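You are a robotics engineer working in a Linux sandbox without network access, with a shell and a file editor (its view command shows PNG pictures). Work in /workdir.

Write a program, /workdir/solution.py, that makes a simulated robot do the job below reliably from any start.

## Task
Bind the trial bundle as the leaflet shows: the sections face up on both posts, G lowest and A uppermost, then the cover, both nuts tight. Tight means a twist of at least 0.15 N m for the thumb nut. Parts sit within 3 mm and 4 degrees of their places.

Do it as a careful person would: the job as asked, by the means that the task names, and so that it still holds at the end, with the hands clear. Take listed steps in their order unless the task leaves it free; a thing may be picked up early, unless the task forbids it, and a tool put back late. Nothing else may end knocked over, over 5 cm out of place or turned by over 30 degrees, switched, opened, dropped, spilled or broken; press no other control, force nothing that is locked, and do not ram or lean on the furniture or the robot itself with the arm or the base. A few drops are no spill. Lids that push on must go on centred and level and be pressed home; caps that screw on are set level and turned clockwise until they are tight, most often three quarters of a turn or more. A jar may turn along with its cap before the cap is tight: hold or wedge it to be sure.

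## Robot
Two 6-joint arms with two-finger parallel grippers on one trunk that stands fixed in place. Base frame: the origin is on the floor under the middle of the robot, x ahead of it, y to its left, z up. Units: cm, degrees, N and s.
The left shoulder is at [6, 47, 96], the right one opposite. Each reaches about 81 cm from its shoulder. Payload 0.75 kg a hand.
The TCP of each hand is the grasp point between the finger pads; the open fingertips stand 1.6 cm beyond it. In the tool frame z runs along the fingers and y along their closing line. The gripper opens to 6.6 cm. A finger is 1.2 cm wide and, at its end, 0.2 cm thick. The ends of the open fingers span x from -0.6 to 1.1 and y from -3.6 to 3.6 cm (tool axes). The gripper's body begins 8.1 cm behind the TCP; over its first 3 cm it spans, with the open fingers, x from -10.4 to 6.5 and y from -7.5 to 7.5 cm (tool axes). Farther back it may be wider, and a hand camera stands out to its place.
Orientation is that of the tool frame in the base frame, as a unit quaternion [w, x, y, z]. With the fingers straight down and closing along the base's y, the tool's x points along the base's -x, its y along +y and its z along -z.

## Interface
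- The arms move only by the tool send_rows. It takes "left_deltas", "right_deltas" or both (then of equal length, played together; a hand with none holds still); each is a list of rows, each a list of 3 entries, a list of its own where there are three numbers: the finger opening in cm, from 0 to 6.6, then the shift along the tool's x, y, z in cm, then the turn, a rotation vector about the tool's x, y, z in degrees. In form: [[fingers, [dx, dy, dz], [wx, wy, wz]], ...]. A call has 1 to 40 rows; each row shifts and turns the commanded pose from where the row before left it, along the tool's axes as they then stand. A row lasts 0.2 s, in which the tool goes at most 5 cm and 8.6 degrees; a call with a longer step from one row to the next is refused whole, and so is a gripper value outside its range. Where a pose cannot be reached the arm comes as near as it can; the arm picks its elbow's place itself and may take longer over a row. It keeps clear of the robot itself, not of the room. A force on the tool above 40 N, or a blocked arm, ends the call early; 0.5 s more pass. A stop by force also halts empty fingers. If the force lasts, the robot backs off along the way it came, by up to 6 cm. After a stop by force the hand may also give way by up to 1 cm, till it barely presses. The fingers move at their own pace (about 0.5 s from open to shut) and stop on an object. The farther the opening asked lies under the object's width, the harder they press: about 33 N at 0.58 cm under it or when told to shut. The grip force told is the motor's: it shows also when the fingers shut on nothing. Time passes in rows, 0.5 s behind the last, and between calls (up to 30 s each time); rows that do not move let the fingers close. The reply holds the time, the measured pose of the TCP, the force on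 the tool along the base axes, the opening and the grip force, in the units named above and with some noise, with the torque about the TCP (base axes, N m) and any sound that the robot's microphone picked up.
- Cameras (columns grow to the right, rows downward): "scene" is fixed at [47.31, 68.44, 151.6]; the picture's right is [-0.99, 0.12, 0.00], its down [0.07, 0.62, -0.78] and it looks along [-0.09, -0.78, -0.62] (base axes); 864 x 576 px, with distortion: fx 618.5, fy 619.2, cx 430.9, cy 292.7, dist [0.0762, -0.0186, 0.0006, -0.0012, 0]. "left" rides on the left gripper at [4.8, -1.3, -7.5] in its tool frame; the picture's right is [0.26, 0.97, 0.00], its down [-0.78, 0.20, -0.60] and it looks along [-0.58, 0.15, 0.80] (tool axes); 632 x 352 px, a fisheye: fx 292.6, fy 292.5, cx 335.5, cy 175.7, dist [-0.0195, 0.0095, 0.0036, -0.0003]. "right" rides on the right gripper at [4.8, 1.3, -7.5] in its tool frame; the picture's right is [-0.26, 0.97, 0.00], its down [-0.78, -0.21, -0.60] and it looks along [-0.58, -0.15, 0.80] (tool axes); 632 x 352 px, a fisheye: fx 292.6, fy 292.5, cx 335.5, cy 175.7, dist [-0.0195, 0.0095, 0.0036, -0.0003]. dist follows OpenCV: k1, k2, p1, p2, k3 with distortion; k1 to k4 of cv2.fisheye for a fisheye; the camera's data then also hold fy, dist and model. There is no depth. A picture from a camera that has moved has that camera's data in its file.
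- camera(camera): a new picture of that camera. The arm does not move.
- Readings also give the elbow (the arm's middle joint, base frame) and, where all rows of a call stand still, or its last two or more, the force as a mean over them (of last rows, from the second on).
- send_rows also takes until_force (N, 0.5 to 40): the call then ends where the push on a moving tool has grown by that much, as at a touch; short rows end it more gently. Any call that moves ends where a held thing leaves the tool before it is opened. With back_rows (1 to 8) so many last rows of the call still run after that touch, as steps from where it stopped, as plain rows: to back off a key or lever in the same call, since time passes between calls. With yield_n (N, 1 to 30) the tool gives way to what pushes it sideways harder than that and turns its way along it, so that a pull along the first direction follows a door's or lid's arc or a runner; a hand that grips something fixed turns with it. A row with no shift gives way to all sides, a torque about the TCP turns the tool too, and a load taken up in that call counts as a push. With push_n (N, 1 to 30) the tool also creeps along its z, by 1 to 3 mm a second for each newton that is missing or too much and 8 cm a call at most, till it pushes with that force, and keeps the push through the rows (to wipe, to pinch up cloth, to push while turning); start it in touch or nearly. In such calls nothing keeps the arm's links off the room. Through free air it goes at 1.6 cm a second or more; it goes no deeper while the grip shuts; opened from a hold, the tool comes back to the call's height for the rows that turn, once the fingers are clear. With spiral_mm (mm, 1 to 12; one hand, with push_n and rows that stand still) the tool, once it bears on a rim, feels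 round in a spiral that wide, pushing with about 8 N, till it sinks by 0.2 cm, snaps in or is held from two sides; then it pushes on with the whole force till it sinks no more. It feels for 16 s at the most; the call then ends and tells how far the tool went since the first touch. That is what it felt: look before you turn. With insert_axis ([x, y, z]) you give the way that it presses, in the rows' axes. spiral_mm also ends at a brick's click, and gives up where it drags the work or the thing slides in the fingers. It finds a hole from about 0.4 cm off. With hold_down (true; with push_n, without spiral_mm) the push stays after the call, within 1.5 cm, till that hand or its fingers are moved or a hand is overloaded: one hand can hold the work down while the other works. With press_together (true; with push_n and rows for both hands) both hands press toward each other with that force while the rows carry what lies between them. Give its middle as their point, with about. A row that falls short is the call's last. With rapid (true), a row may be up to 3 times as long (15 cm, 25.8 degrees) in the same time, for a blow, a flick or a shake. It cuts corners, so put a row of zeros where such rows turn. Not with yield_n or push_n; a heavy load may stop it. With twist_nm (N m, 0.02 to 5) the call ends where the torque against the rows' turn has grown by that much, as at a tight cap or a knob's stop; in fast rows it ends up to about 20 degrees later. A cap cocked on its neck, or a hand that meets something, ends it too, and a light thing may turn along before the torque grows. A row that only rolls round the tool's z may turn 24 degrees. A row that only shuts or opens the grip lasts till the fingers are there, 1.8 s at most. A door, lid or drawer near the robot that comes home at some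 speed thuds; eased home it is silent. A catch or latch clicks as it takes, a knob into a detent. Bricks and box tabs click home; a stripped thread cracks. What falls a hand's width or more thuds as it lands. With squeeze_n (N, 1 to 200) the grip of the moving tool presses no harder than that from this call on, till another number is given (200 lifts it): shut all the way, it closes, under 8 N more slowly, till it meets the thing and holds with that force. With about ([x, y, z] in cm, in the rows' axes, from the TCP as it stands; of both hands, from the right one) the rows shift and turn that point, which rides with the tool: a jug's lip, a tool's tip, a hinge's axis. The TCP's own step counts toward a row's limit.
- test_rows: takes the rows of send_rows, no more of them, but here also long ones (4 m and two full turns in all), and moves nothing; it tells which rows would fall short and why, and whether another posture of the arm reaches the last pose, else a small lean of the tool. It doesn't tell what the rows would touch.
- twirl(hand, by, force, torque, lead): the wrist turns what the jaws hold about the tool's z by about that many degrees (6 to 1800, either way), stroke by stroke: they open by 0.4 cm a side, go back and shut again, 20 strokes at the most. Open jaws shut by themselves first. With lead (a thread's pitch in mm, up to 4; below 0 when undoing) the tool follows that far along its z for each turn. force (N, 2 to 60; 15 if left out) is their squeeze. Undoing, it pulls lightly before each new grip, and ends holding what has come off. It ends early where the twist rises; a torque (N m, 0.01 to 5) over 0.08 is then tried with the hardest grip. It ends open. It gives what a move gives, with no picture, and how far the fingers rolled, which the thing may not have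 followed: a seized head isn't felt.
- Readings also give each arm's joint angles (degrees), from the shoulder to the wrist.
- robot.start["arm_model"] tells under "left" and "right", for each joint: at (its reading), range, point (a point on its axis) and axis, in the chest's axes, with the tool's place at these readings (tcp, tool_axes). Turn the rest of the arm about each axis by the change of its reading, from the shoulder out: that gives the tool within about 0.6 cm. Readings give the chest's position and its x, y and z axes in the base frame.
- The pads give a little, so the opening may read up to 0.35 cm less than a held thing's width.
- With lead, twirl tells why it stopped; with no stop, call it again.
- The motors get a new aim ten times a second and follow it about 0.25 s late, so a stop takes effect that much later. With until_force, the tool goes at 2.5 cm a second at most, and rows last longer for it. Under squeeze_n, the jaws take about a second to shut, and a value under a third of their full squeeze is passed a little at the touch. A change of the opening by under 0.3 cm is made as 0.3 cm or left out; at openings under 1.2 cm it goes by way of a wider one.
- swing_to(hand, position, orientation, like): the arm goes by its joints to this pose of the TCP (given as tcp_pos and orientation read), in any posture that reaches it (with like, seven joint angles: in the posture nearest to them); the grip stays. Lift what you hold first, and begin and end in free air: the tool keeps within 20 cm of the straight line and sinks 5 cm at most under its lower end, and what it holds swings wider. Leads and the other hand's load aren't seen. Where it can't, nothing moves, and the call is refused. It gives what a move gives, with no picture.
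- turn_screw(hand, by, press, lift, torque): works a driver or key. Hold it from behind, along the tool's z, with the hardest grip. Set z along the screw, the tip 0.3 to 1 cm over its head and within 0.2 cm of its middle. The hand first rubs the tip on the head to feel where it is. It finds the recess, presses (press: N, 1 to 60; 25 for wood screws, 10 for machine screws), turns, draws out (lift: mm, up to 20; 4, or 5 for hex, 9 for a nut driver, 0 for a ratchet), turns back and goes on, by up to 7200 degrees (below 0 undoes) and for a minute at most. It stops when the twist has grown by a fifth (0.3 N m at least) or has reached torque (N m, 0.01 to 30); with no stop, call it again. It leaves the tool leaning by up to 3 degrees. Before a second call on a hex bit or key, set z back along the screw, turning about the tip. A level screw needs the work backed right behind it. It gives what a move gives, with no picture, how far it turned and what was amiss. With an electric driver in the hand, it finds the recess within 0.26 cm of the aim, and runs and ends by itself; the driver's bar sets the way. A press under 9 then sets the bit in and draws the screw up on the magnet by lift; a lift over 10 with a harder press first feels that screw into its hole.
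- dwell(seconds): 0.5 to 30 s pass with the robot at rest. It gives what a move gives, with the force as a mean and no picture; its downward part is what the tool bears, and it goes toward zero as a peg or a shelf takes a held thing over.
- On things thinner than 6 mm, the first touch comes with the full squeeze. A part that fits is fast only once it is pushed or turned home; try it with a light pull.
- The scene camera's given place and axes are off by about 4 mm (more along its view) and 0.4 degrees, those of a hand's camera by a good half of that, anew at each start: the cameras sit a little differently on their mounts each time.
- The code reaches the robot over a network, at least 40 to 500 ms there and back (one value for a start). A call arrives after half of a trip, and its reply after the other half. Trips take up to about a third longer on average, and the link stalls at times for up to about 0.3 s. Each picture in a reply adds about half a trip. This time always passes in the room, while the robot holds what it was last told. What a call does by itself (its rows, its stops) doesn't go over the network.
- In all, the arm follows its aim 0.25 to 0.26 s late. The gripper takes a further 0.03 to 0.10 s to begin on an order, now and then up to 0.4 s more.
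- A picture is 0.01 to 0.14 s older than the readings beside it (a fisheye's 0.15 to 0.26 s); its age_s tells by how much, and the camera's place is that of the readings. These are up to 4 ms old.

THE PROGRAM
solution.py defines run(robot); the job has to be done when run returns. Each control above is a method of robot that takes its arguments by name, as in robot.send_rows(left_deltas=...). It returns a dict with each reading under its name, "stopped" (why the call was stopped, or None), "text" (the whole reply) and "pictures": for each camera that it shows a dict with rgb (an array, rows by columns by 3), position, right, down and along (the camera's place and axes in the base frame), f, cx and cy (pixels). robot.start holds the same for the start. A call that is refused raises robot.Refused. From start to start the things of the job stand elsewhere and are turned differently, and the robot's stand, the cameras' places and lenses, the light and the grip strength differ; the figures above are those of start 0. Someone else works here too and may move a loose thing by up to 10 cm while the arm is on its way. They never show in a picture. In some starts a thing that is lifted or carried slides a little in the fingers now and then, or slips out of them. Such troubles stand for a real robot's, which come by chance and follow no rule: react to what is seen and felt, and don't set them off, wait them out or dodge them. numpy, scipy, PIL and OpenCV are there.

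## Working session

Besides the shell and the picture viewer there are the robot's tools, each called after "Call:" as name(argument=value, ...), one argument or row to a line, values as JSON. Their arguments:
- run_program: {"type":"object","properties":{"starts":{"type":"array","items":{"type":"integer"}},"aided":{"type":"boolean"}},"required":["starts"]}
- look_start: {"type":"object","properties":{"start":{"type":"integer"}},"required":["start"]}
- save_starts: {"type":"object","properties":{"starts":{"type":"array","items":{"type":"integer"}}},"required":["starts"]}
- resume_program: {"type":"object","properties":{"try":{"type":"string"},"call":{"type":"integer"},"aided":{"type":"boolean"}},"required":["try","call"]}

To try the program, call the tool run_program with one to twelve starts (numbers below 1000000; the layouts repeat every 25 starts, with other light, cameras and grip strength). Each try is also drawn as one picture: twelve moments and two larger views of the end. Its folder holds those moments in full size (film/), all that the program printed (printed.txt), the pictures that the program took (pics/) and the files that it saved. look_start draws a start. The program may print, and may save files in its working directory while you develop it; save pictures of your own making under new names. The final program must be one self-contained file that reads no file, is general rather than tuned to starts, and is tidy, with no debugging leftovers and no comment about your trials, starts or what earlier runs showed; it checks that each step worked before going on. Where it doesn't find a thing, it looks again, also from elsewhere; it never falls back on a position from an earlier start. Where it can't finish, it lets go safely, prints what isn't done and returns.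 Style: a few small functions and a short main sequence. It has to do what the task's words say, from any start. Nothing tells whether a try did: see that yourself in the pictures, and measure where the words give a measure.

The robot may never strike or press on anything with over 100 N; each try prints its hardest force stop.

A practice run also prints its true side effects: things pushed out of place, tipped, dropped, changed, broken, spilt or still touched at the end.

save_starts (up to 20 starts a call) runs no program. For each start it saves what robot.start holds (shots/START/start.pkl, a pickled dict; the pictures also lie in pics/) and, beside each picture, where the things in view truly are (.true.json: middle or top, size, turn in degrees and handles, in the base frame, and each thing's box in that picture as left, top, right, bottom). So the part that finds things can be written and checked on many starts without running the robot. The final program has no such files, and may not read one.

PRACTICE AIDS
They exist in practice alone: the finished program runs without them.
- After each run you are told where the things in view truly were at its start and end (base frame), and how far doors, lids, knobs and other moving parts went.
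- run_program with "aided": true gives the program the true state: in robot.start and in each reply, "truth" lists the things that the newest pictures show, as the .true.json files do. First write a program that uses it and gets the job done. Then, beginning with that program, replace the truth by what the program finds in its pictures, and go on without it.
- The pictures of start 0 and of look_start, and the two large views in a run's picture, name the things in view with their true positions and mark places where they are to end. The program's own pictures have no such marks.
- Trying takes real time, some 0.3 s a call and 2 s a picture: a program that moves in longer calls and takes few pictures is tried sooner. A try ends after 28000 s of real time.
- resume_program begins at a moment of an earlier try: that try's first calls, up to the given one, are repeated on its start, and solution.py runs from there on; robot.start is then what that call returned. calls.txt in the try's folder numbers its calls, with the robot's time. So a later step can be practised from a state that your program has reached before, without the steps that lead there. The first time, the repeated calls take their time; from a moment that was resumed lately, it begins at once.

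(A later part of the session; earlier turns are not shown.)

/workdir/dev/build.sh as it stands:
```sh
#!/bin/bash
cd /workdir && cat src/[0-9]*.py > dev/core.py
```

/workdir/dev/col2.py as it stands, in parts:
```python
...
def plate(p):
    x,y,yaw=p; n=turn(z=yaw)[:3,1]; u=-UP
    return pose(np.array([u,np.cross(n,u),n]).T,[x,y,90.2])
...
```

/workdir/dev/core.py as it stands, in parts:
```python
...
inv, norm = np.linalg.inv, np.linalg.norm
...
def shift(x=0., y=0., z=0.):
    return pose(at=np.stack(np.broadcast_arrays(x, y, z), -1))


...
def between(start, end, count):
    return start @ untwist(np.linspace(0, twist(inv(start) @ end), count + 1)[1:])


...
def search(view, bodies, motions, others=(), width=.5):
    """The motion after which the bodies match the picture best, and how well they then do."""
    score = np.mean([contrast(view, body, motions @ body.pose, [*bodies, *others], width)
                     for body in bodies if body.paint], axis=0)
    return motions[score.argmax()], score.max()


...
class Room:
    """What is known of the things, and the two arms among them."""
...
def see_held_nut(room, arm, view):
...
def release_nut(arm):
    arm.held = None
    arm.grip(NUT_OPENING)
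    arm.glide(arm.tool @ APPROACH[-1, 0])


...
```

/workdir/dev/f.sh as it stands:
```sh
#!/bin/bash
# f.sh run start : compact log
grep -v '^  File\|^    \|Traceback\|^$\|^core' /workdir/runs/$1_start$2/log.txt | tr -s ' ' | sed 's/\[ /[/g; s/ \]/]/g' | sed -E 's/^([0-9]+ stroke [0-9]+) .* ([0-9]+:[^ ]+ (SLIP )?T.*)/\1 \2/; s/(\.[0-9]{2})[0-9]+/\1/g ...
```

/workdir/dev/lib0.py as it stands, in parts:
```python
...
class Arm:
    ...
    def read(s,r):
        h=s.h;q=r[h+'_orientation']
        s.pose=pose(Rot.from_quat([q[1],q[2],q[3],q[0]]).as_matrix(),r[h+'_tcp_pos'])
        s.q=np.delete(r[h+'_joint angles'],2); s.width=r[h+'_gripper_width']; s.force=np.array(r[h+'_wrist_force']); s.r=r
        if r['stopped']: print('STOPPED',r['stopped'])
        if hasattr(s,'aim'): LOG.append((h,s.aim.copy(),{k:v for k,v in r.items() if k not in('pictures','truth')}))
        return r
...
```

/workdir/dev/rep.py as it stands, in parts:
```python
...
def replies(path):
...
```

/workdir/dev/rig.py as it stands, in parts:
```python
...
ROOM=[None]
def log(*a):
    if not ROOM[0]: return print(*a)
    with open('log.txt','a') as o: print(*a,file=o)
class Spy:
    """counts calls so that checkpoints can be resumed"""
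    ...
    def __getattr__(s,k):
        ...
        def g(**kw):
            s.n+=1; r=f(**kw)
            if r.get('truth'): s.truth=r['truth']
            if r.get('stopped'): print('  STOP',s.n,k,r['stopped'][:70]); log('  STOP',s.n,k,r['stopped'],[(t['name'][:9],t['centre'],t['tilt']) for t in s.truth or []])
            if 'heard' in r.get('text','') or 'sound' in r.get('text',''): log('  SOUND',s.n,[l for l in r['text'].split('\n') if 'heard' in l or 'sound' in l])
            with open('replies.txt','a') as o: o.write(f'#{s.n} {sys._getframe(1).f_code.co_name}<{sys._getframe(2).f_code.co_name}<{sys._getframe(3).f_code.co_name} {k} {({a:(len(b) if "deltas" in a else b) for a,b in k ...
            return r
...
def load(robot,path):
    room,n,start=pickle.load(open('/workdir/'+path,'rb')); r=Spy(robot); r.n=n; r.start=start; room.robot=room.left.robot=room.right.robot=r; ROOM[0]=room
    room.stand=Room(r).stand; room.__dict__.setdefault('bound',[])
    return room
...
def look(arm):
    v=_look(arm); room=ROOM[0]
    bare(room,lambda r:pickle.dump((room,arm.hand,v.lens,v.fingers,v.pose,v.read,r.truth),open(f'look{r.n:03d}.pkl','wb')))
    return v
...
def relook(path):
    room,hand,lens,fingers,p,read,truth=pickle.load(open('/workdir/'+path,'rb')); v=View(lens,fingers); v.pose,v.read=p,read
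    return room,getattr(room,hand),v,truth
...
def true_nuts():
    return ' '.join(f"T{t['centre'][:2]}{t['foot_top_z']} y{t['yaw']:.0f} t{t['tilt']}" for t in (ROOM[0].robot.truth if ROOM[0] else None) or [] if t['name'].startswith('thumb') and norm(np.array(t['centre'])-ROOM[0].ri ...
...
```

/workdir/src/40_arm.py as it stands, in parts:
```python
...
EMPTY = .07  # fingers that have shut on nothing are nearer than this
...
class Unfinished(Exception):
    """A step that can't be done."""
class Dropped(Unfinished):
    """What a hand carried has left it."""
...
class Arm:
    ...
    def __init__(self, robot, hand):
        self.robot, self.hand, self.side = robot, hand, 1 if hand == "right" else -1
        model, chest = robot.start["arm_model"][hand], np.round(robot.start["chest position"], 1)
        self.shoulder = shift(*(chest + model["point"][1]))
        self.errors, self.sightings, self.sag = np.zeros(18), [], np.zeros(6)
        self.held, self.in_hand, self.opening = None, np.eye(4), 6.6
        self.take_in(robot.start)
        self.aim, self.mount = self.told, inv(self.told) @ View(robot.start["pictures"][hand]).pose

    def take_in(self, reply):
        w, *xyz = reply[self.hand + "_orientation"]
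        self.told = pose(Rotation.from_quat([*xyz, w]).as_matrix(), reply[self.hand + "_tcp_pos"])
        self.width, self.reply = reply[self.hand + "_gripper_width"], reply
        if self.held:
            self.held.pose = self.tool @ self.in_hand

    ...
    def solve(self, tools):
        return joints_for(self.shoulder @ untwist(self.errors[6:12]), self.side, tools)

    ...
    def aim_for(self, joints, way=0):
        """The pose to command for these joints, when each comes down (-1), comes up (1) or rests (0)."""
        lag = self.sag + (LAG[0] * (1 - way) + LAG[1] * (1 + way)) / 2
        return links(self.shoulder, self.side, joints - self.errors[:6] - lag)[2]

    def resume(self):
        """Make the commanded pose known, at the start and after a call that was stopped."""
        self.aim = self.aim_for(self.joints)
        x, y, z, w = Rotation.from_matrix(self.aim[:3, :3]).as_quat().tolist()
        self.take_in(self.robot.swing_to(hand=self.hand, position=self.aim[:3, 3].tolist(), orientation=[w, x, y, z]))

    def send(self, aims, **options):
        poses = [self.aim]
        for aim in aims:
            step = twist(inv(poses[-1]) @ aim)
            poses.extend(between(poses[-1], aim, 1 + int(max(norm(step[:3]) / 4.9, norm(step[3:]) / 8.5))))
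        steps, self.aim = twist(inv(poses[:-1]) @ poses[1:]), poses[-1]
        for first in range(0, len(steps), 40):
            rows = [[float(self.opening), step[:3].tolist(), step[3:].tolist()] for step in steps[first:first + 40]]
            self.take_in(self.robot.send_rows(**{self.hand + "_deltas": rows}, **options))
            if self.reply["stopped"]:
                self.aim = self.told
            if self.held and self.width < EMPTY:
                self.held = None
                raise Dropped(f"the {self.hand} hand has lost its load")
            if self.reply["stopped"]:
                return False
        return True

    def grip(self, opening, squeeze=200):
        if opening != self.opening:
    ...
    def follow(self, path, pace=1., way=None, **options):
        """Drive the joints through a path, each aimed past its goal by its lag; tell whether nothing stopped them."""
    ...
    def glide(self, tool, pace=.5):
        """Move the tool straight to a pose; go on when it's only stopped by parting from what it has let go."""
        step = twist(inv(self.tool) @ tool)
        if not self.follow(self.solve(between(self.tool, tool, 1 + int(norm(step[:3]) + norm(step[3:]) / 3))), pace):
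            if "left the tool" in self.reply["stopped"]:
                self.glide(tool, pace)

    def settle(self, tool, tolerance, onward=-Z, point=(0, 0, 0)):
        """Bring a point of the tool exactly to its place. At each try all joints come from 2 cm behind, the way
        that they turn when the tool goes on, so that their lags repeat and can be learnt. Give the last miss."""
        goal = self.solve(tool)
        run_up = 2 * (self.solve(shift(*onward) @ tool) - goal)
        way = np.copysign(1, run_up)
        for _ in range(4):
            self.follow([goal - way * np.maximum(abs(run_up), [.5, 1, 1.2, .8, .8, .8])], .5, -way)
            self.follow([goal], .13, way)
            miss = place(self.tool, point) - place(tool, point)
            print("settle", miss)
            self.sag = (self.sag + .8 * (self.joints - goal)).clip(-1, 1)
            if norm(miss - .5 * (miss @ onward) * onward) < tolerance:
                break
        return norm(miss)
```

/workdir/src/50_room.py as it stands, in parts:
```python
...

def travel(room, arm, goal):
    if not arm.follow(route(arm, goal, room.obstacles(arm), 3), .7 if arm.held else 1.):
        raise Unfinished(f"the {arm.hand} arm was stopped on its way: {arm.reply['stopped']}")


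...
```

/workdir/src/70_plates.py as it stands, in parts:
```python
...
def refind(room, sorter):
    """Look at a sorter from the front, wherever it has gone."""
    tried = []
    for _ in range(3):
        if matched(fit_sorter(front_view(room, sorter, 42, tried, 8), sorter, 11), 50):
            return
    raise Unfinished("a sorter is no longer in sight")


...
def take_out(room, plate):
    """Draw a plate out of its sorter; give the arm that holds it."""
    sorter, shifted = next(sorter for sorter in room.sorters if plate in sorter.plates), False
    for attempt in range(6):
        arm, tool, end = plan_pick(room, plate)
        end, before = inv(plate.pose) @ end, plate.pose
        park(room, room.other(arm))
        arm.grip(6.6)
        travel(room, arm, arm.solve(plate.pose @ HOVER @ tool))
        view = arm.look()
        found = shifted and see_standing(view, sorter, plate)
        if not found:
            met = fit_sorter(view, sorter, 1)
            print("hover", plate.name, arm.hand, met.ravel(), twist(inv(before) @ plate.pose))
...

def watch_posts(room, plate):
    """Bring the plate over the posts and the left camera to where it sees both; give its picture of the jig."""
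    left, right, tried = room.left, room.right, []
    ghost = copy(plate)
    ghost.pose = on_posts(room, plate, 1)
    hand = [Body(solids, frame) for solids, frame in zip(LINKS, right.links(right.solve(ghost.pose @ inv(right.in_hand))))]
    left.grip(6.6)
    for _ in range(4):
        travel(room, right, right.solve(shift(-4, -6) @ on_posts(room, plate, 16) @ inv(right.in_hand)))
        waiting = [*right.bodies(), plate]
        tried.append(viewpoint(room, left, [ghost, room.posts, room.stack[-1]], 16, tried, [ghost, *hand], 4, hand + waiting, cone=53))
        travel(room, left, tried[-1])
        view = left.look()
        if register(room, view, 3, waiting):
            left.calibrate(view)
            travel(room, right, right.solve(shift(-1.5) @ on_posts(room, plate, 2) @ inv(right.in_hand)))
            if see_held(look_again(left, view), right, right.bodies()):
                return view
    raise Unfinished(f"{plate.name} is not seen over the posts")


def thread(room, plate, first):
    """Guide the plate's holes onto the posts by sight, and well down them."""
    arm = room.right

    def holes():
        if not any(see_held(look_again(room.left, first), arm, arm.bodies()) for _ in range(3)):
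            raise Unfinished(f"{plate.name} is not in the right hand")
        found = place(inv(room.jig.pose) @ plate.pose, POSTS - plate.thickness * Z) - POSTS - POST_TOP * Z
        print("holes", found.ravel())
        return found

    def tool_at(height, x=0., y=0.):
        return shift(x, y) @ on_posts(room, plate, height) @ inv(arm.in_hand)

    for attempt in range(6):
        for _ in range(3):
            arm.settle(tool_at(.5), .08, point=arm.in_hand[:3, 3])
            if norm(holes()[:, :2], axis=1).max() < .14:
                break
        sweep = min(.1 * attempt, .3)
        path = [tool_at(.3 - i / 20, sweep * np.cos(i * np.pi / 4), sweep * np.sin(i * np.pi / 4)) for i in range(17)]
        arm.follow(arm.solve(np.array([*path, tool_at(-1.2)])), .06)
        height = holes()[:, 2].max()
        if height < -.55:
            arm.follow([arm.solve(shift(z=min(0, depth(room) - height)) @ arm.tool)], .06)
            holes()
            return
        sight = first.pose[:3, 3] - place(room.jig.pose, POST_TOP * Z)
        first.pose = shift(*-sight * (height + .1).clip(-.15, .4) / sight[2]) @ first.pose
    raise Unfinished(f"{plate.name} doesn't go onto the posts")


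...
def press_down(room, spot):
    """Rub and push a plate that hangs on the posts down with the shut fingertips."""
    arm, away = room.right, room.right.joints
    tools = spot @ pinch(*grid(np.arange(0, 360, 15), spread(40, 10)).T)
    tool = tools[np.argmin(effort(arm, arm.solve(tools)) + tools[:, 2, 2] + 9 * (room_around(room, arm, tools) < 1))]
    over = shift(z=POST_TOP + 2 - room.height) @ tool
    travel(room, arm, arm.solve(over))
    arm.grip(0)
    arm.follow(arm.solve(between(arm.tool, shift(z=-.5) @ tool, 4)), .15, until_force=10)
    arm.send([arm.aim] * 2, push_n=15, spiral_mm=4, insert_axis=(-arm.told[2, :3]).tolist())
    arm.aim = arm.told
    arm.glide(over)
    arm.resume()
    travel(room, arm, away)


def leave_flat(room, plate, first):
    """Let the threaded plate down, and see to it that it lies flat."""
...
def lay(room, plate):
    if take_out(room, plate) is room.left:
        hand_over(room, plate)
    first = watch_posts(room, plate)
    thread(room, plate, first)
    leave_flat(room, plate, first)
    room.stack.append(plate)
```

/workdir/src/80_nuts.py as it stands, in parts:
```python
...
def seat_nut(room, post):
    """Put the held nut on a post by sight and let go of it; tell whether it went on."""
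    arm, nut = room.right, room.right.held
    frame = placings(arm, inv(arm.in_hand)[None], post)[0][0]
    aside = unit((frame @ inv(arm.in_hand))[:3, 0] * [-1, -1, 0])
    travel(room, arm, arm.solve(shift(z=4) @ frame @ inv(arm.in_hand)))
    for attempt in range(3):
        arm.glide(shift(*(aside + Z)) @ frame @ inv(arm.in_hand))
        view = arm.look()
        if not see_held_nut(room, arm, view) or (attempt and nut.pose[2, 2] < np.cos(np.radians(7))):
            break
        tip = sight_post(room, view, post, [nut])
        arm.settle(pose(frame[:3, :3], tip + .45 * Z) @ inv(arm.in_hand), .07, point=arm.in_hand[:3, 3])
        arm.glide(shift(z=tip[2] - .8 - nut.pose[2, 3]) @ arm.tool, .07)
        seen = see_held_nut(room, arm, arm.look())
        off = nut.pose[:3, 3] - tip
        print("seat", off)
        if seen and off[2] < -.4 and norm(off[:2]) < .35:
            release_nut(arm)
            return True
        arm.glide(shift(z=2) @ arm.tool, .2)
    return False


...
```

```bash
cd /workdir && dev/f.sh 038 18 170 | sed -n '/== n0/,$p' | grep -v "spots\|post " | head -32; dev/f.sh 038 13 250 | grep "stroke " | sed -n '17,19p;$p'; grep " stroke " runs/038_start13/log.txt | sed -n '17,19p' | cut -c1-400; grep -B14 "out of reach" runs/038_start20/replies.txt | grep "^#"; grep -n "out of reach" runs/038_start20/replies.txt | cut -c1-20; wc -l runs/038_start20/replies.txt
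```

```text
== n0 at call 547 cpu 52
558 nut 0 [54 54] [44.44 0.66 73.97] [-0. 0. 1.] 
558 pinch right [291.05 -0.93 10.] 0.40 9.01 [52.72 67.36 35.18 -6.49 69.53 123.57]
559 pinch left [290.52 -8.95 -0.16] 1.07 4.28 [48.48 61.46 46.7 3.81 63.59 -22.45]
563 nut 0 [52 54] [44.44 0.74 73.95] [-0. -0. 1.] 
568 grip 2.18 [0.14 0.06 0.16 0.22 0.23 -0.24]
572 nut 0 [35 42] [29.02 -6.06 77.02] [0. -0.01 1.] 
578 pinch right [320.81 -14.87 0.04] 1.97 0.38 [66.05 43.99 83.19 -17.07 57.96 114.97]
582 nut 0 [52 54] [29.41 -6.44 73.98] [-0. -0. 1.] 
589 grip 2.03 [0.13 -0.03 0.14 -0.13 -0.3 -0.1]
594 nut 0 [31 32] [54.97 -10.39 86.13] [0.03 0.02 1.] T[55.4, -10.5][86.0, 87.3] y-174 t1
603 nut 0 [32 32] [54.1 -10.94 84.9] [0.02 0.01 1.] T[54.6, -11.0][84.8, 86.1] y-173 t0
603 seat [-0.09 -0.04 -0.74] T[54.6, -11.0][84.8, 86.1] y-173 t0
605 strokes -28 [460 335]
609 nut 0 [52 54] [54.07 -10.95 84.92] [0. 0. 1.] T[54.6, -11.0][84.8, 86.1] y-173 t0
613 stroke 125 125:-0.03/-0.1/2.18 T[54.5, -10.7][85.4, 86.7] y63 t0
626 nut 1 [9 54] [54.15 -11.47 84.74] [-0. 0. 1.] T[51.8, -9.9][84.3, 85.6] y3 t0
631 nut 0 [8 54] [54.27 -10.94 84.8] [0. 0. 1.] T[51.8, -9.9][84.3, 85.6] y3 t0
636 nut 0 [7 54] [54.17 -10.94 84.84] [-0. 0. 1.] T[51.8, -9.9][84.3, 85.6] y3 t0
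641 nut 0 [49 54] [51.3 -9.95 84.22] [-0. -0. 1.] 
641 pinch right [21.1 -17.11 0.03] 3.42 0.40 [41.19 43.46 62.71 -6.86 57.87 22.9]
645 nut 0 [52 54] [51.37 -9.79 84.25] [-0. -0. 1.] T[51.8, -9.9][84.3, 85.6] y3 t0
647 grip 3.46 [0.03 0.06 -0.35 -0.71 -0.15 -0.51]
648 pinch right [36.74 -15.68 -0.02] 3.01 0.38 [39.51 44.13 61.13 -0.92 59.08 3.11]
651 nut 0 [53 54] [51.38 -9.73 84.24] [-0. -0. 1.] T[51.8, -9.9][84.3, 85.6] y3 t0
654 grip 2.12 [-0.09 0.07 0.03 0.16 0.13 -0.44]
659 nut 0 [32 36] [55. -10.48 86.3] [0. -0. 1.] T[55.4, -10.7][86.3, 87.7] y-3 t1
670 nut 0 [33 34] [54.21 -10.87 84.78] [-0.01 0. 1.] T[54.6, -11.0][84.8, 86.1] y-1 t0
670 seat [0.08 0. -0.83] T[54.6, -11.0][84.8, 86.1] y-1 t0
672 strokes -28 [460 335]
676 nut 0 [52 54] [54. -10.89 84.93] [0. 0. 1.] T[54.6, -11.0][84.8, 86.1] y-1 t0
680 stroke 125 125:-0.04/-0.1/2.03 T[54.6, -11.0][84.8, 86.1] y-134 t0
784 stroke 2550 150:0.25/0.4/2.09 T[54.8, -13.9][84.3, 85.6] y-52 t0
798 stroke 2595 45:0.16/0.6/1.69 SLIP T[54.8, -13.9][84.3, 85.6] y-58 t0
811 stroke 2625 30:0.00/0.4/1.78 SLIP T[54.8, -13.9][84.3, 85.6] y-56 t0
1125 stroke 2385 15:0.33/-0.1/2.13 SLIP T[54.8, -6.0][84.3, 85.6] y159 t0
784 stroke 2550 15:0.08/0.0/2.02 30:0.12/0.1/2.02 45:0.14/0.1/2.02 60:0.10/0.1/2.02 75:0.07/0.2/2.02 90:0.09/0.2/2.02 105:0.10/0.2/2.02 120:0.15/0.3/2.02 135:0.18/0.3/2.07 150:0.25/0.4/2.09  T[54.8, -13.9][84.3, 85.6] y-52 t0
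798 stroke 2595 15:0.24/0.0/2.02 30:-0.05/0.4/1.87 45:0.16/0.6/1.69 SLIP T[54.8, -13.9][84.3, 85.6] y-58 t0
811 stroke 2625 15:0.18/0.1/2.02 30:0.00/0.4/1.78 SLIP T[54.8, -13.9][84.3, 85.6] y-56 t0
3271:right hand out 
3400 runs/038_start20/replies.txt
```

```bash
cd /workdir && cat > dev/tq.py <<'EOF'
"""twist summary per nut: python tq.py run"""
import sys,re,glob,numpy as np
for d in sorted(glob.glob(f'/workdir/runs/{sys.argv[1]}_start*')):
    groups=[]
    for l in open(d+'/log.txt'):
        if ' strokes ' in l: groups.append([l.split()[2]])
        if ' stroke ' in l: groups[-1].append(l)
    g=re.findall(r'right_grasp_force: (\S+)',open(d+'/replies.txt').read())
    for tilt,*L in groups:
        if len(L)<3: continue
        V=[[float(t) for t in re.findall(r'\d+:(\S+?)/',l)] for l in L]
        T=[int(l.split()[2]) for l in L]
        free=[v for vs,t in zip(V,T) if t<2000 for v in vs]
        tail=[' '.join(f'{v*100:.0f}' for v in vs)+('S' if 'SLIP' in l else '')+''.join(' y'+y for y in re.findall(r' y(\S+)',l)[:1]) for vs,l in zip(V,L)][-4:]
        print(d[14:],'grip',np.percentile(np.array(g,float),95).round(),'tilt',tilt,'free %.2f'%np.median(free),'peak %.2f'%max(max(v) for v in V),T[-1],' | '.join(tail)[-110:])
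EOF
python3 dev/tq.py 038; tail -25 runs/038_start13/printed.txt | cut -c1-200; ls runs/038_start13 | grep -v "^fit\|^look\|^ck"
```

```text
038_start1 grip 25.0 tilt 0 free 0.08 peak 0.32 2275 7 y-29 | 3 y41 | 5 7 5 5 0 3 3 11 6 y103 | 8 9 13 15 15 14 16 16 25 26 30 28 30 32 y-89
038_start1 grip 25.0 tilt 0 free 0.04 peak 0.32 2495 y96 | 5 8 2 5 4 4 5 3 6 y163 | 0 6 1 6 1 5 3 3 4 3 3 3 3 6 7 5 6 5 7 9 y-129 | 6 16 11 19 15 -10 20 26 32 y125
038_start10 grip 29.0 tilt 0 free 0.01 peak 0.30 2230 5 y-155 | 1 y-86 | 5 6 9 3 5 5 3 6 9 y-20 | 10 10 6 15 12 11 16 17 23 23 30 y-176
038_start10 grip 29.0 tilt 0 free 0.04 peak 0.38 2350 3 y106 | 6 y-174 | 7 4 9 5 2 8 5 2 6 y-113 | 3 3 3 1 6 2 4 6 10 12 10 11 15 18 6 23 27 27 38 y-14
038_start13 grip 33.0 tilt -24 free 0.11 peak 0.25 2625 5 10 -3 -2 3 -2 6 8 11 16 y74 | 8 12 14 10 7 9 10 15 18 25 y-52 | 24 -5 16S y-58 | 18 0S y-56
038_start13 grip 33.0 tilt -36 free 0.06 peak 0.33 2385 -12 -5 -11 -7 -5 3 -5 10 y-39 | -2 -0 -3 0 -4 7 6 11 y-148 | 26 23 33 21S y163 | 33S y159
038_start18 grip 33.0 tilt 0 free 0.04 peak 0.30 2275 6 y152 | 4 y-138 | 7 6 5 2 5 4 6 4 7 y-73 | 3 5 5 10 10 12 12 11 16 16 17 25 27 30 y85
038_start18 grip 33.0 tilt -28 free -0.06 peak 0.39 2215 -3 -7 -4 1 14 y-1 | 1 16 9 13 16 26 28 20 14 y-110 | 28 38 39 28S y-152 | 37 16S y-153
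038_start2 grip 22.0 tilt -16 free 0.04 peak 0.24 2375 -2 1 -3 -4 1 -2 3 2 10S y78 | 7 8 15 14 17 16 19 21 24 -1S y-48 | -1 -2S y-48 | 23 10 5S y-55
038_start2 grip 22.0 tilt -36 free -0.02 peak 0.35 2270 -1 y124 | 3 -2 -6 -10 -14 -3 3 3 19 y-11 | -1 -5 5 5 3 13 22 34 10S y-134 | 1 21 35 11S y-147
038_start3 grip 33.0 tilt 0 free 0.08 peak 0.30 2335 8 y3 | 9 y69 | 3 7 3 6 1 3 4 0 2 y138 | 2 6 10 7 4 8 14 12 14 17 15 17 11 21 24 28 26 30 y-103
038_start3 grip 33.0 tilt -36 free -0.01 peak 0.38 2370 5 -8 3 6 -2 -4 1 -3 10 y174 | 16 14 17 12 16 17 29 23 38 y43 | 33 26S y23 | 33 17 2S y16
038_start6 grip 33.0 tilt 0 free 0.06 peak 0.34 2275 5 y-94 | 4 y-29 | -1 7 5 10 5 8 2 7 9 y42 | 5 12 13 14 16 20 20 22 27 -6 23 29 26 34 y-139
038_start6 grip 33.0 tilt 0 free 0.04 peak 0.30 2305 3 y-134 | 3 y-134 | 4 3 3 2 2 6 3 3 2 y-134 | 5 5 -0 2 3 10 6 6 12 13 15 -5 20 27 27 30 y-134
038_start7 grip 33.0 tilt 0 free 0.05 peak 0.34 2275 10 y2 | 8 y67 | 3 5 2 4 7 7 7 6 7 y138 | 5 5 6 13 11 19 20 25 22 22 3 29 24 34 y-42
038_start7 grip 33.0 tilt 0 free 0.04 peak 0.31 2305 4 y96 | 4 y164 | 2 7 3 3 3 9 6 -0 5 y-128 | 3 1 3 2 10 5 9 9 10 10 19 23 24 1 28 31 y22
038_start8 grip 33.0 tilt 0 free 0.03 peak 0.37 2320 4 y-19 | 6 6 10 9 9 12 4 3 4 y52 | 6 10 7 11 14 13 18 18 23 26 28 26 9 28 27S y-146 | 17 37 y-173
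038_start8 grip 33.0 tilt -32 free 0.05 peak 0.34 2400 -5 -7 -4 6 6 8 11 3 -2 y-142 | -2 -5 11 9 17 9 19 34 29 y87 | 8 9 10 7 20S y25 | 25 27S y24
038_start9 grip 33.0 tilt -24 free 0.02 peak 0.34 2365 5 -5 -3 -1 -1 12 y86 | 1 3 -1 5 0 3 12 17 27 13 26 y-73 | 5 9 11 21 17 32 34 21S y-161 | 22 33 -3 31 -6S y-166
038_start9 grip 33.0 tilt -36 free 0.00 peak 0.40 2415 -2 2 2 -5 -6 -11 -2 18 y174 | 9 9 10 4 13 25 -3 17 y84 | 11 -20 14 20 32 40 36S y20 | 34 17S y13
DONE
calls.txt
film
film.png
log.txt
pics
printed.txt
quiet.txt
replies.txt
solution.py
```

```bash
cd /workdir && cat > dev/tq2.py <<'EOF'
"""true total turn per nut"""
import sys,re,glob,numpy as np
for d in sorted(sum((glob.glob(f'/workdir/runs/{r}_start*') for r in sys.argv[1:]),[])):
    groups=[];y0=None
    for l in open(d+'/log.txt'):
        m=re.search(r'T(\[.*?\])(\[.*?\]) y(\S+)',l)
        if ' seat ' in l and m: y0=float(m[3]); z0=m[2]
        if ' strokes ' in l: groups.append([l.split()[2],y0])
        if ' stroke ' in l and groups: groups[-1].append(l)
    for tilt,y,*L in groups:
        if len(L)<3 or y is None: continue
        tot=0;last=0;hist=[]
        for l in L:
            t=int(l.split()[2]); ms=re.findall(r'T(\[.*?\])(\[.*?\]) y(\S+)',l)
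            ms=[m for m in ms if abs(float(m[1][1:5])-84.6)<.5]
            if not ms or 'SLIP' in l and len(ms)>1: hist.append('?'); continue
            if len(ms)>1: ms=[min(ms,key=lambda m:abs(((y-float(m[2]))-(t-last-12)+180)%360-180))]
            dy=((y-float(ms[0][2]))-(t-last-12)+180)%360-180+(t-last-12)
            tot+=dy; y=float(ms[0][2]); last=t; v=[float(x) for x in re.findall(r'\d+:(\S+?)/',l)]
            hist.append(f"{tot:.0f}:{max(v):.2f}{'S'*('SLIP' in l)}")
        print(d[14:],'tilt',tilt,*hist[-5:])
EOF
python3 dev/tq2.py 038
```

```text
038_start1 tilt 0 1164:-0.01 1460:0.07 1750:0.03 2048:0.11 2240:0.32
038_start1 tilt 0 1465:0.04 1757:0.05 2050:0.08 2342:0.09 2448:0.32
038_start10 tilt 0 1172:0.01 1467:0.05 1758:0.01 2052:0.09 2208:0.30
038_start10 tilt 0 1132:0.02 1420:0.03 1700:0.06 1999:0.09 2260:0.38
038_start13 tilt -24 2097:0.11 2229:0.16 2355:0.25 2361:0.24S 2359:0.18S
038_start13 tilt -36 2072:0.11 2166:0.10 2275:0.11 2324:0.33S 2328:0.33S
038_start18 tilt 0 1131:0.03 1427:0.06 1717:0.04 2012:0.07 2214:0.30
038_start18 tilt -28 2025:-0.06 2160:0.14 2269:0.28 2311:0.39S 2312:0.37S
038_start2 tilt -16 1983:0.07 2109:0.10S 2235:0.24S 2235:-0.01S 2242:0.23S
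038_start2 tilt -36 1875:0.06 2010:-0.01 2145:0.19 2268:0.34S 2281:0.35S
038_start3 tilt 0 1130:0.14 1401:0.08 1695:0.09 1986:0.07 2227:0.30
038_start3 tilt -36 2038:0.09 2173:0.10 2304:0.38 2324:0.33S 2331:0.33S
038_start6 tilt 0 1178:0.03 1470:0.05 1765:0.04 2054:0.10 2235:0.34
038_start6 tilt 0 1277:0.17 1569:0.03 1863:0.03 2154:0.06 2367:0.30
038_start7 tilt 0 1183:0.06 1474:0.10 1769:0.08 2058:0.07 2238:0.34
038_start7 tilt 0 1165:0.03 1458:0.04 1750:0.04 2042:0.09 2252:0.31
038_start8 tilt 0 1458:0.02 1753:0.04 2042:0.12 2240:0.28S 2267:0.37
038_start8 tilt -32 2036:0.09 2172:0.11 2303:0.34 2365:0.20S 2366:0.27S
038_start9 tilt -24 1883:0.12 2035:0.12 2194:0.27 2282:0.34S 2287:0.33S
038_start9 tilt -36 2041:0.03 2174:0.18 2264:0.25 2328:0.40S 2335:0.34S
```

```bash
cd /workdir && python3 - <<'EOF'
import re
def sub(path,a,b):
    s=open(path).read(); assert s.count(a)==1,(path,a,s.count(a)); open(path,'w').write(s.replace(a,b))
A='src/40_arm.py'
sub(A,'''        self.held, self.in_hand, self.opening = None, np.eye(4), 6.6
''','''        self.held, self.in_hand, self.opening, self.adrift = None, np.eye(4), 6.6, True
''')
sub(A,'''        """Make the commanded pose known, at the start and after a call that was stopped."""
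        self.aim = self.aim_for(self.joints)
        x, y, z, w = Rotation.from_matrix(self.aim[:3, :3]).as_quat().tolist()
        self.take_in(self.robot.swing_to(hand=self.hand, position=self.aim[:3, 3].tolist(), orientation=[w, x, y, z]))
''','''        """Make the commanded pose known, at the start and after a call that didn't end where its rows did."""
        aim = self.aim_for(self.joints)
        x, y, z, w = Rotation.from_matrix(aim[:3, :3]).as_quat().tolist()
        with suppress(self.robot.Refused):
            self.take_in(self.robot.swing_to(hand=self.hand, position=aim[:3, 3].tolist(), orientation=[w, x, y, z]))
            self.aim, self.adrift = aim, False
''')
sub(A,'''            if self.reply["stopped"]:
                self.aim = self.told
            if self.held and self.width < EMPTY:
                self.held = None
                raise Dropped(f"the {self.hand} hand has lost its load")
            if self.reply["stopped"]:
                return False
        return True
''','''            self.halt = self.reply["stopped"] or "out of reach" * ("out of reach" in self.reply["text"])
            if self.halt or "push_n" in options:
                self.aim, self.adrift = self.told, True
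            if self.held and self.width < EMPTY:
                self.held = None
                raise Dropped(f"the {self.hand} hand has lost its load")
            if self.halt:
                break
        return not self.halt

    def rub_down(self, force):
        """Push straight down, and feel round in a spiral till the tool sinks."""
        self.send([self.aim] * 2, push_n=force, spiral_mm=4, insert_axis=(-self.told[2, :3]).tolist())
''')
sub(A,'''        if not self.follow(self.solve(between(self.tool, tool, 1 + int(norm(step[:3]) + norm(step[3:]) / 3))), pace):
            if "left the tool" in self.reply["stopped"]:
                self.glide(tool, pace)
''','''        self.follow(self.solve(between(self.tool, tool, 1 + int(norm(step[:3]) + norm(step[3:]) / 3))), pace)
        if "left the tool" in self.halt:
            self.glide(tool, pace)
''')
sub(A,'''            print("settle", miss)
''','''            print("settle", miss)
            if self.halt:
                break
''')
R='src/50_room.py'
sub(R,'''def travel(room, arm, goal):
''','''def travel(room, arm, goal):
    if arm.adrift:
        arm.resume()
''')
sub(R,"{arm.reply['stopped']}","{arm.halt}")
P='src/70_plates.py'
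sub(P,'''    arm.send([arm.aim] * 2, push_n=15, spiral_mm=4, insert_axis=(-arm.told[2, :3]).tolist())
    arm.aim = arm.told
    arm.glide(over)
    arm.resume()
''','''    arm.rub_down(15)
    arm.glide(over)
''')
sub(P,'''def watch_posts(room, plate):
    """Bring the plate over the posts and the left camera to where it sees both; give its picture of the jig."""
    left, right, tried = room.left, room.right, []
''','''def watch_posts(room, plate, tried):
    """Bring the plate over the posts and the left camera to a new place where it sees both; give its picture of the jig."""
    left, right = room.left, room.right
''')
sub(P,'''    """Guide the plate's holes onto the posts by sight, and well down them."""''','''    """Guide the plate's holes onto the posts by sight, and well down them; tell whether they went on."""''')
sub(P,'''    for attempt in range(6):
        for _ in range(3):
            arm.settle(tool_at(.5)''','''    for sweep in 0, .12, .24:
        for _ in range(3):
            arm.settle(tool_at(.5)''')
sub(P,'''        sweep = min(.1 * attempt, .3)
''','')
sub(P,'''            holes()
            return
''','''            holes()
            return True
''')
sub(P,'''    raise Unfinished(f"{plate.name} doesn't go onto the posts")
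''','''    arm.glide(tool_at(3), .2)
    return False
''')
sub(P,'''    first = watch_posts(room, plate)
    thread(room, plate, first)
    leave_flat(room, plate, first)
''','''    tried = []
    while not thread(room, plate, first := watch_posts(room, plate, tried)):
        if len(tried) > 4:
            raise Unfinished(f"{plate.name} doesn't go onto the posts")
    leave_flat(room, plate, first)
''')
EOF
dev/build.sh
cat > solution.py <<'EOF'
import sys; sys.path.insert(0,'/workdir/dev')
import os; os.environ['OMP_NUM_THREADS']=os.environ['OPENBLAS_NUM_THREADS']='1'
from rig import *
def run(robot):
    room,hand,v,truth=relook('runs/038_start13/look466.pkl')
    r=Spy(robot); r.n=466; r.start=pickle.load(open('/workdir/runs/038_start13/ck_r.pkl','rb'))[2]
    room.robot=room.left.robot=room.right.robot=r; ROOM[0]=room
    arm=room.right; arm.adrift=room.left.adrift=False
    see_held_nut(room,arm,arm.look())
    arm.rub_down(8); print(arm.reply['text'][-500:])
    see_held_nut(room,arm,arm.look())
    release_nut(arm); arm.look(); print(true_nuts())
    print(open('log.txt').read())
EOF
grep -n "^46[5-7]\|^44[3-6]" runs/038_start13/calls.txt | cut -c1-100
```

```text
443:443 876.5 s camera
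444:444 878.4 s send_rows
445:445 880.7 s send_rows
446:446 881.7 s send_rows
465:465 911.0 s dwell
466:466 911.3 s camera
467:467 913.7 s send_rows
```

Call:
resume_program(
  try="runs/038_start13",
  call=466,
  aided=true,
)

```text
start 13: the program ran to its end; ended at 926 s after 9 calls; force stops 0; side effects: none; picture: runs/039_start13/film.png
truly, at the start (base frame, cm): costs section middle [39.6, 18.1, 83.5], turned 154.0 degrees; exhibits section middle [52.2, -34.0, 83.5], turned 6.0 degrees; letters section middle [44.4, 28.0, 83.5], turned 154.0 degrees; reports section middle [53.3, -45.0, 83.5], turned 6.0 degrees; statements section middle [37.2, 13.2, 83.5], turned 154.0 degrees; orders section middle [52.8, -39.5, 83.5], turned 6.0 degrees; pleadings section middle [42.0, 23.1, 83.5], turned 154.0 degrees; front cover middle [53.9, -50.4, 83.1], turned 6.0 degrees; thumb nut middle [33.4, -7.8, 74.6], turned -97.0 degrees; thumb nut middle [36.0, -22.8, 74.6], turned -71.0 degrees; paper sorter middle [40.8, 20.6, 76.5], turned -116.0 degrees; paper sorter middle [53.0, -42.2, 76.5], turned -84.0 degrees
truly, at the end (base frame, cm): costs section middle [47.7, -10.0, 80.5], turned -90.0 degrees; exhibits section middle [47.7, -10.0, 81.0], turned -90.0 degrees; letters section middle [47.7, -10.0, 81.6], turned -90.0 degrees; reports section middle [47.8, -10.0, 82.2], turned -90.0 degrees; statements section middle [47.7, -10.0, 82.8], turned -90.0 degrees; orders section middle [47.7, -10.1, 83.4], turned -90.0 degrees; pleadings section middle [47.7, -10.1, 83.8], turned -90.0 degrees; front cover middle [48.4, -10.1, 84.2], turned -89.0 degrees; thumb nut middle [54.6, -14.1, 85.4], turned -38.0 degrees; thumb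 nut middle [36.0, -22.8, 74.6], turned -71.0 degrees; back board middle [48.4, -10.1, 82.7], turned -90.0 degrees; leaflet middle [69.3, -2.7, 87.3], turned -93.0 degrees; paper sorter middle [53.0, -42.2, 76.5], turned -84.0 degrees; paper sorter middle [40.8, 20.6, 76.5], turned -116.0 degrees
  STOP 469 send_rows stopped in row 2 (right hand): it sank and bears again, or is held fro
]
right_gripper_width: 2.02
right_grasp_force: 33.1
right_joint angles: [33.6, 46.3, 0.0, 55.0, 1.0, 69.5, 5.0]
right_elbow: [27.51, -32.7, 112.4]
right joints allow a turn about the tool's z of: [170.0, -180.0]
the right tool went since the first touch: [0.14, 0.09, -0.68]
chest position: [0.01, -0.0, 95.99]
chest axes: [[1.0, 0.0, 0.0], [0.0, 1.0, 0.0], [0.0, 0.0, 1.0]]
stopped in row 2 (right hand): it sank and bears again, or is held from two sides; the commanded pose is now the measured one

468 nut 0 [38 40] [ 55.   -14.66  85.27] [0. 0. 1.] T[54.5, -14.2][85.4, 86.7] y-38 t1
  STOP 469 send_rows stopped in row 2 (right hand): it sank and bears again, or is held from two sides; the commanded pose is now the measured one [('costs sec', [47.7, -10.0, 80.5], 0), ('exhibits ', [47.7, -10.0, 81.0], 0), ('letters s', [47.7, -10.0, 81.6], 0), ('reports s', [47.8, -10.0, 82.2], 0), ('statement', [47.7, -10.0, 82.8], 0), ('orders se', [47.7, -10.0, 83.4], 0), ('pleadings', [47.7, -10.1, 83.8], 0), ('front cov', [48.4, -10.1, 84.2], 0), ('thumb nut', [54.7, -14.1, 85.4], 0), ('thumb nut', [36.0, -22.8, 74.6], 0), ('back boar', [48.5, -10.1, 82.7], 0), ('leaflet', [69.3, -2.7, 87.3], 0), ('paper sor', [53.0, -42.2, 76.5], 0), ('paper sor', [40.8, 20.6, 76.5], 0)]
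471 nut 0 [37 40] [ 55.15 -14.55  84.66] [0.01 0.   1.  ] T[54.6, -14.1][84.8, 86.1] y-38 t0
```

```bash
cd /workdir && python3 - <<'EOF'
def sub(path,a,b):
    s=open(path).read(); assert s.count(a)==1,(path,a,s.count(a)); open(path,'w').write(s.replace(a,b))
N='src/80_nuts.py'
sub(N,'''    travel(room, arm, arm.solve(shift(z=4) @ frame @ inv(arm.in_hand)))
    for attempt in range(3):
''','''    for attempt in range(3):
        travel(room, arm, arm.solve(shift(z=4) @ frame @ inv(arm.in_hand)))
''')
sub(N,'''        seen = see_held_nut(room, arm, arm.look())
''','''        arm.rub_down(8)
        seen = see_held_nut(room, arm, arm.look())
''')
sub(N,"norm(off[:2]) < .35","norm(off[:2]) < .5")
sub('dev/rig.py',"if r.get('stopped'): print(","if r.get('stopped') and 'spiral_mm' in kw: log('  RUB',s.n,r['stopped'][30:70],r['text'].split('first touch:')[-1][:22].strip())\n            elif r.get('stopped'): print(")
sub('dev/rig.py',"room.stand=Room(r).stand; ","room.stand=Room(r).stand; [a.__dict__.setdefault('adrift',False) for a in(room.left,room.right)]; ")
EOF
dev/build.sh; cp dev/sol_main.py solution.py; cd dev; timeout 550 python3 dry.py '[12,20]' 2>&1 | tail -5
```

```text
    ~~~~~~~~~^^^^^^^^^^^^^^^^^^^^^^^^^^^^^^^^^^^^^^^^^^^^^^^^^^^^^
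  File "/workdir/dev/core.py", line 582, in glide
    if "left the tool" in self.halt:
                          ^^^^^^^^^
AttributeError: 'Arm' object has no attribute 'halt'
```

```bash
cd /workdir && cat dev/dry.py
```

```text
"""kinematic dry run with ideal perception: finds planning failures"""
import os; os.environ['OMP_NUM_THREADS']=os.environ['OPENBLAS_NUM_THREADS']='1'
from t3 import *
import traceback
LOG=[]
def follow(arm,path,pace=1.,**k):
    path=np.atleast_2d(path); st=arm.strain(path)
    if not np.isfinite(st).all(): LOG.append(f'LIMIT {arm.hand} {sys._getframe(1).f_code.co_name}<{sys._getframe(2).f_code.co_name}:{sys._getframe(2).f_lineno} {path[np.argmax(st)].round()}')
    full=np.vstack([arm.joints,path]); STAT[0]+=abs(np.diff(full,axis=0)).max(1).sum()
    if sys._getframe(1).f_code.co_name=='glide' and abs(np.diff(full,axis=0)).max()>12: LOG.append(f'JUMP {arm.hand} {sys._getframe(2).f_code.co_name}:{sys._getframe(2).f_lineno}')
    arm.told=arm.links(path[-1])[2]
    if arm.held: arm.held.pose=arm.tool@arm.in_hand
    return True
STAT=[0]
def grip(arm,o,squeeze=200): arm.opening=o; arm.width=o or .3
def clasp(arm,plate): arm.width=plate.thickness; arm.opening=0; arm.held,arm.in_hand=plate,inv(arm.tool)@plate.pose; return True
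def look(arm):
    v=arm.view(arm.robot.start); v.pose=arm.tool@arm.mount; v.read=arm.joints; v.scatter=np.eye(6); return v
core.Arm.follow=follow; core.Arm.settle=lambda a,t,*r,**k:follow(a,[a.solve(t)])*0; core.Arm.grip=grip; core.Arm.look=look; core.Arm.resume=lambda a:None; core.Arm.calibrate=lambda a,v:a.sightings.append(0)
core.clasp=clasp; core.register=lambda *a:True; core.see_held=lambda *a:True
core.fit=lambda view,shown,*a,**k:np.full((len(shown),2),99)
core.fit_sorter=lambda v,s,l:np.full((len(s.plates),2),99)
core.print=lambda *a,**k:None
_route=core.route
def route(arm,goal,obs,margin):
    if margin<3: LOG.append(f"margin {margin} "+"<".join(f.name for f in traceback.extract_stack()[::-1][2:6]))
    return _route(arm,goal,obs,margin)
core.route=route
_w=core.watch_posts
def w(room,p):
    v=_w(room,p); e=place(inv(room.jig.pose),v.pose[:3,3])-5.25*Z
    if p.name[-1] in "GCr": LOG.append(f"{e.round()} {norm(e):.0f}")
    return v
core.watch_posts=w; core.press_down=lambda *a:LOG.append("press")
def dry(s,what):
    room=setup(s); true=room.sorters; frames={x:x.pose for x in true}; jig=room.jig.pose; room.sorters=[]; room.unseen=Room(room.robot).unseen; nuts,room.nuts=room.nuts,[]
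    for a in(room.left,room.right): a.take_in(room.robot.start)
    def fj(r): r.put_jig(jig); return True
    core.find_jig=fj
    def spot(v,c,pl):
        x=min(true,key=lambda x:norm(x.pose[:3,3]-c)); return Sorter(x.pose,x.plates)
    core.spot_sorter=spot
    LOG.clear(); STAT[0]=0; t=time.time(); at='survey'
    try:
        core.survey(room)
        for p in room.plates: at=p.name; core.lay(room,p)
    except Unfinished as e: LOG.append(f'!! {at}: {e} '+'<'.join(f.name for f in traceback.extract_tb(e.__traceback__)[::-1][:4]))
    print(s,f'{time.time()-t:.0f}s travel {STAT[0]:.0f}',*LOG,sep=' | ',flush=True)
if __name__=='__main__':
    for s in eval(sys.argv[1]): dry(s,0)
```

```bash
cd /workdir && sed -i 's/^core.Arm.follow=follow;/core.Arm.halt=""; core.Arm.follow=follow;/; s/^def w(room,p):/def w(room,p,t):/; s/v=_w(room,p);/v=_w(room,p,t);/' dev/dry.py && cd dev && timeout 550 python3 dry.py '[12,20]' 2>&1 | tail -5
```

```text
12 | 27s travel 7316 | [ 8. 21. 24.] 33 | [-17.  20.  18.] 31 | [ 7. 18. 15.] 25
20 | 29s travel 7335 | [ 8. 21. 24.] 33 | [ 7. 17. 19.] 27 | [ 7. 18. 15.] 25
```

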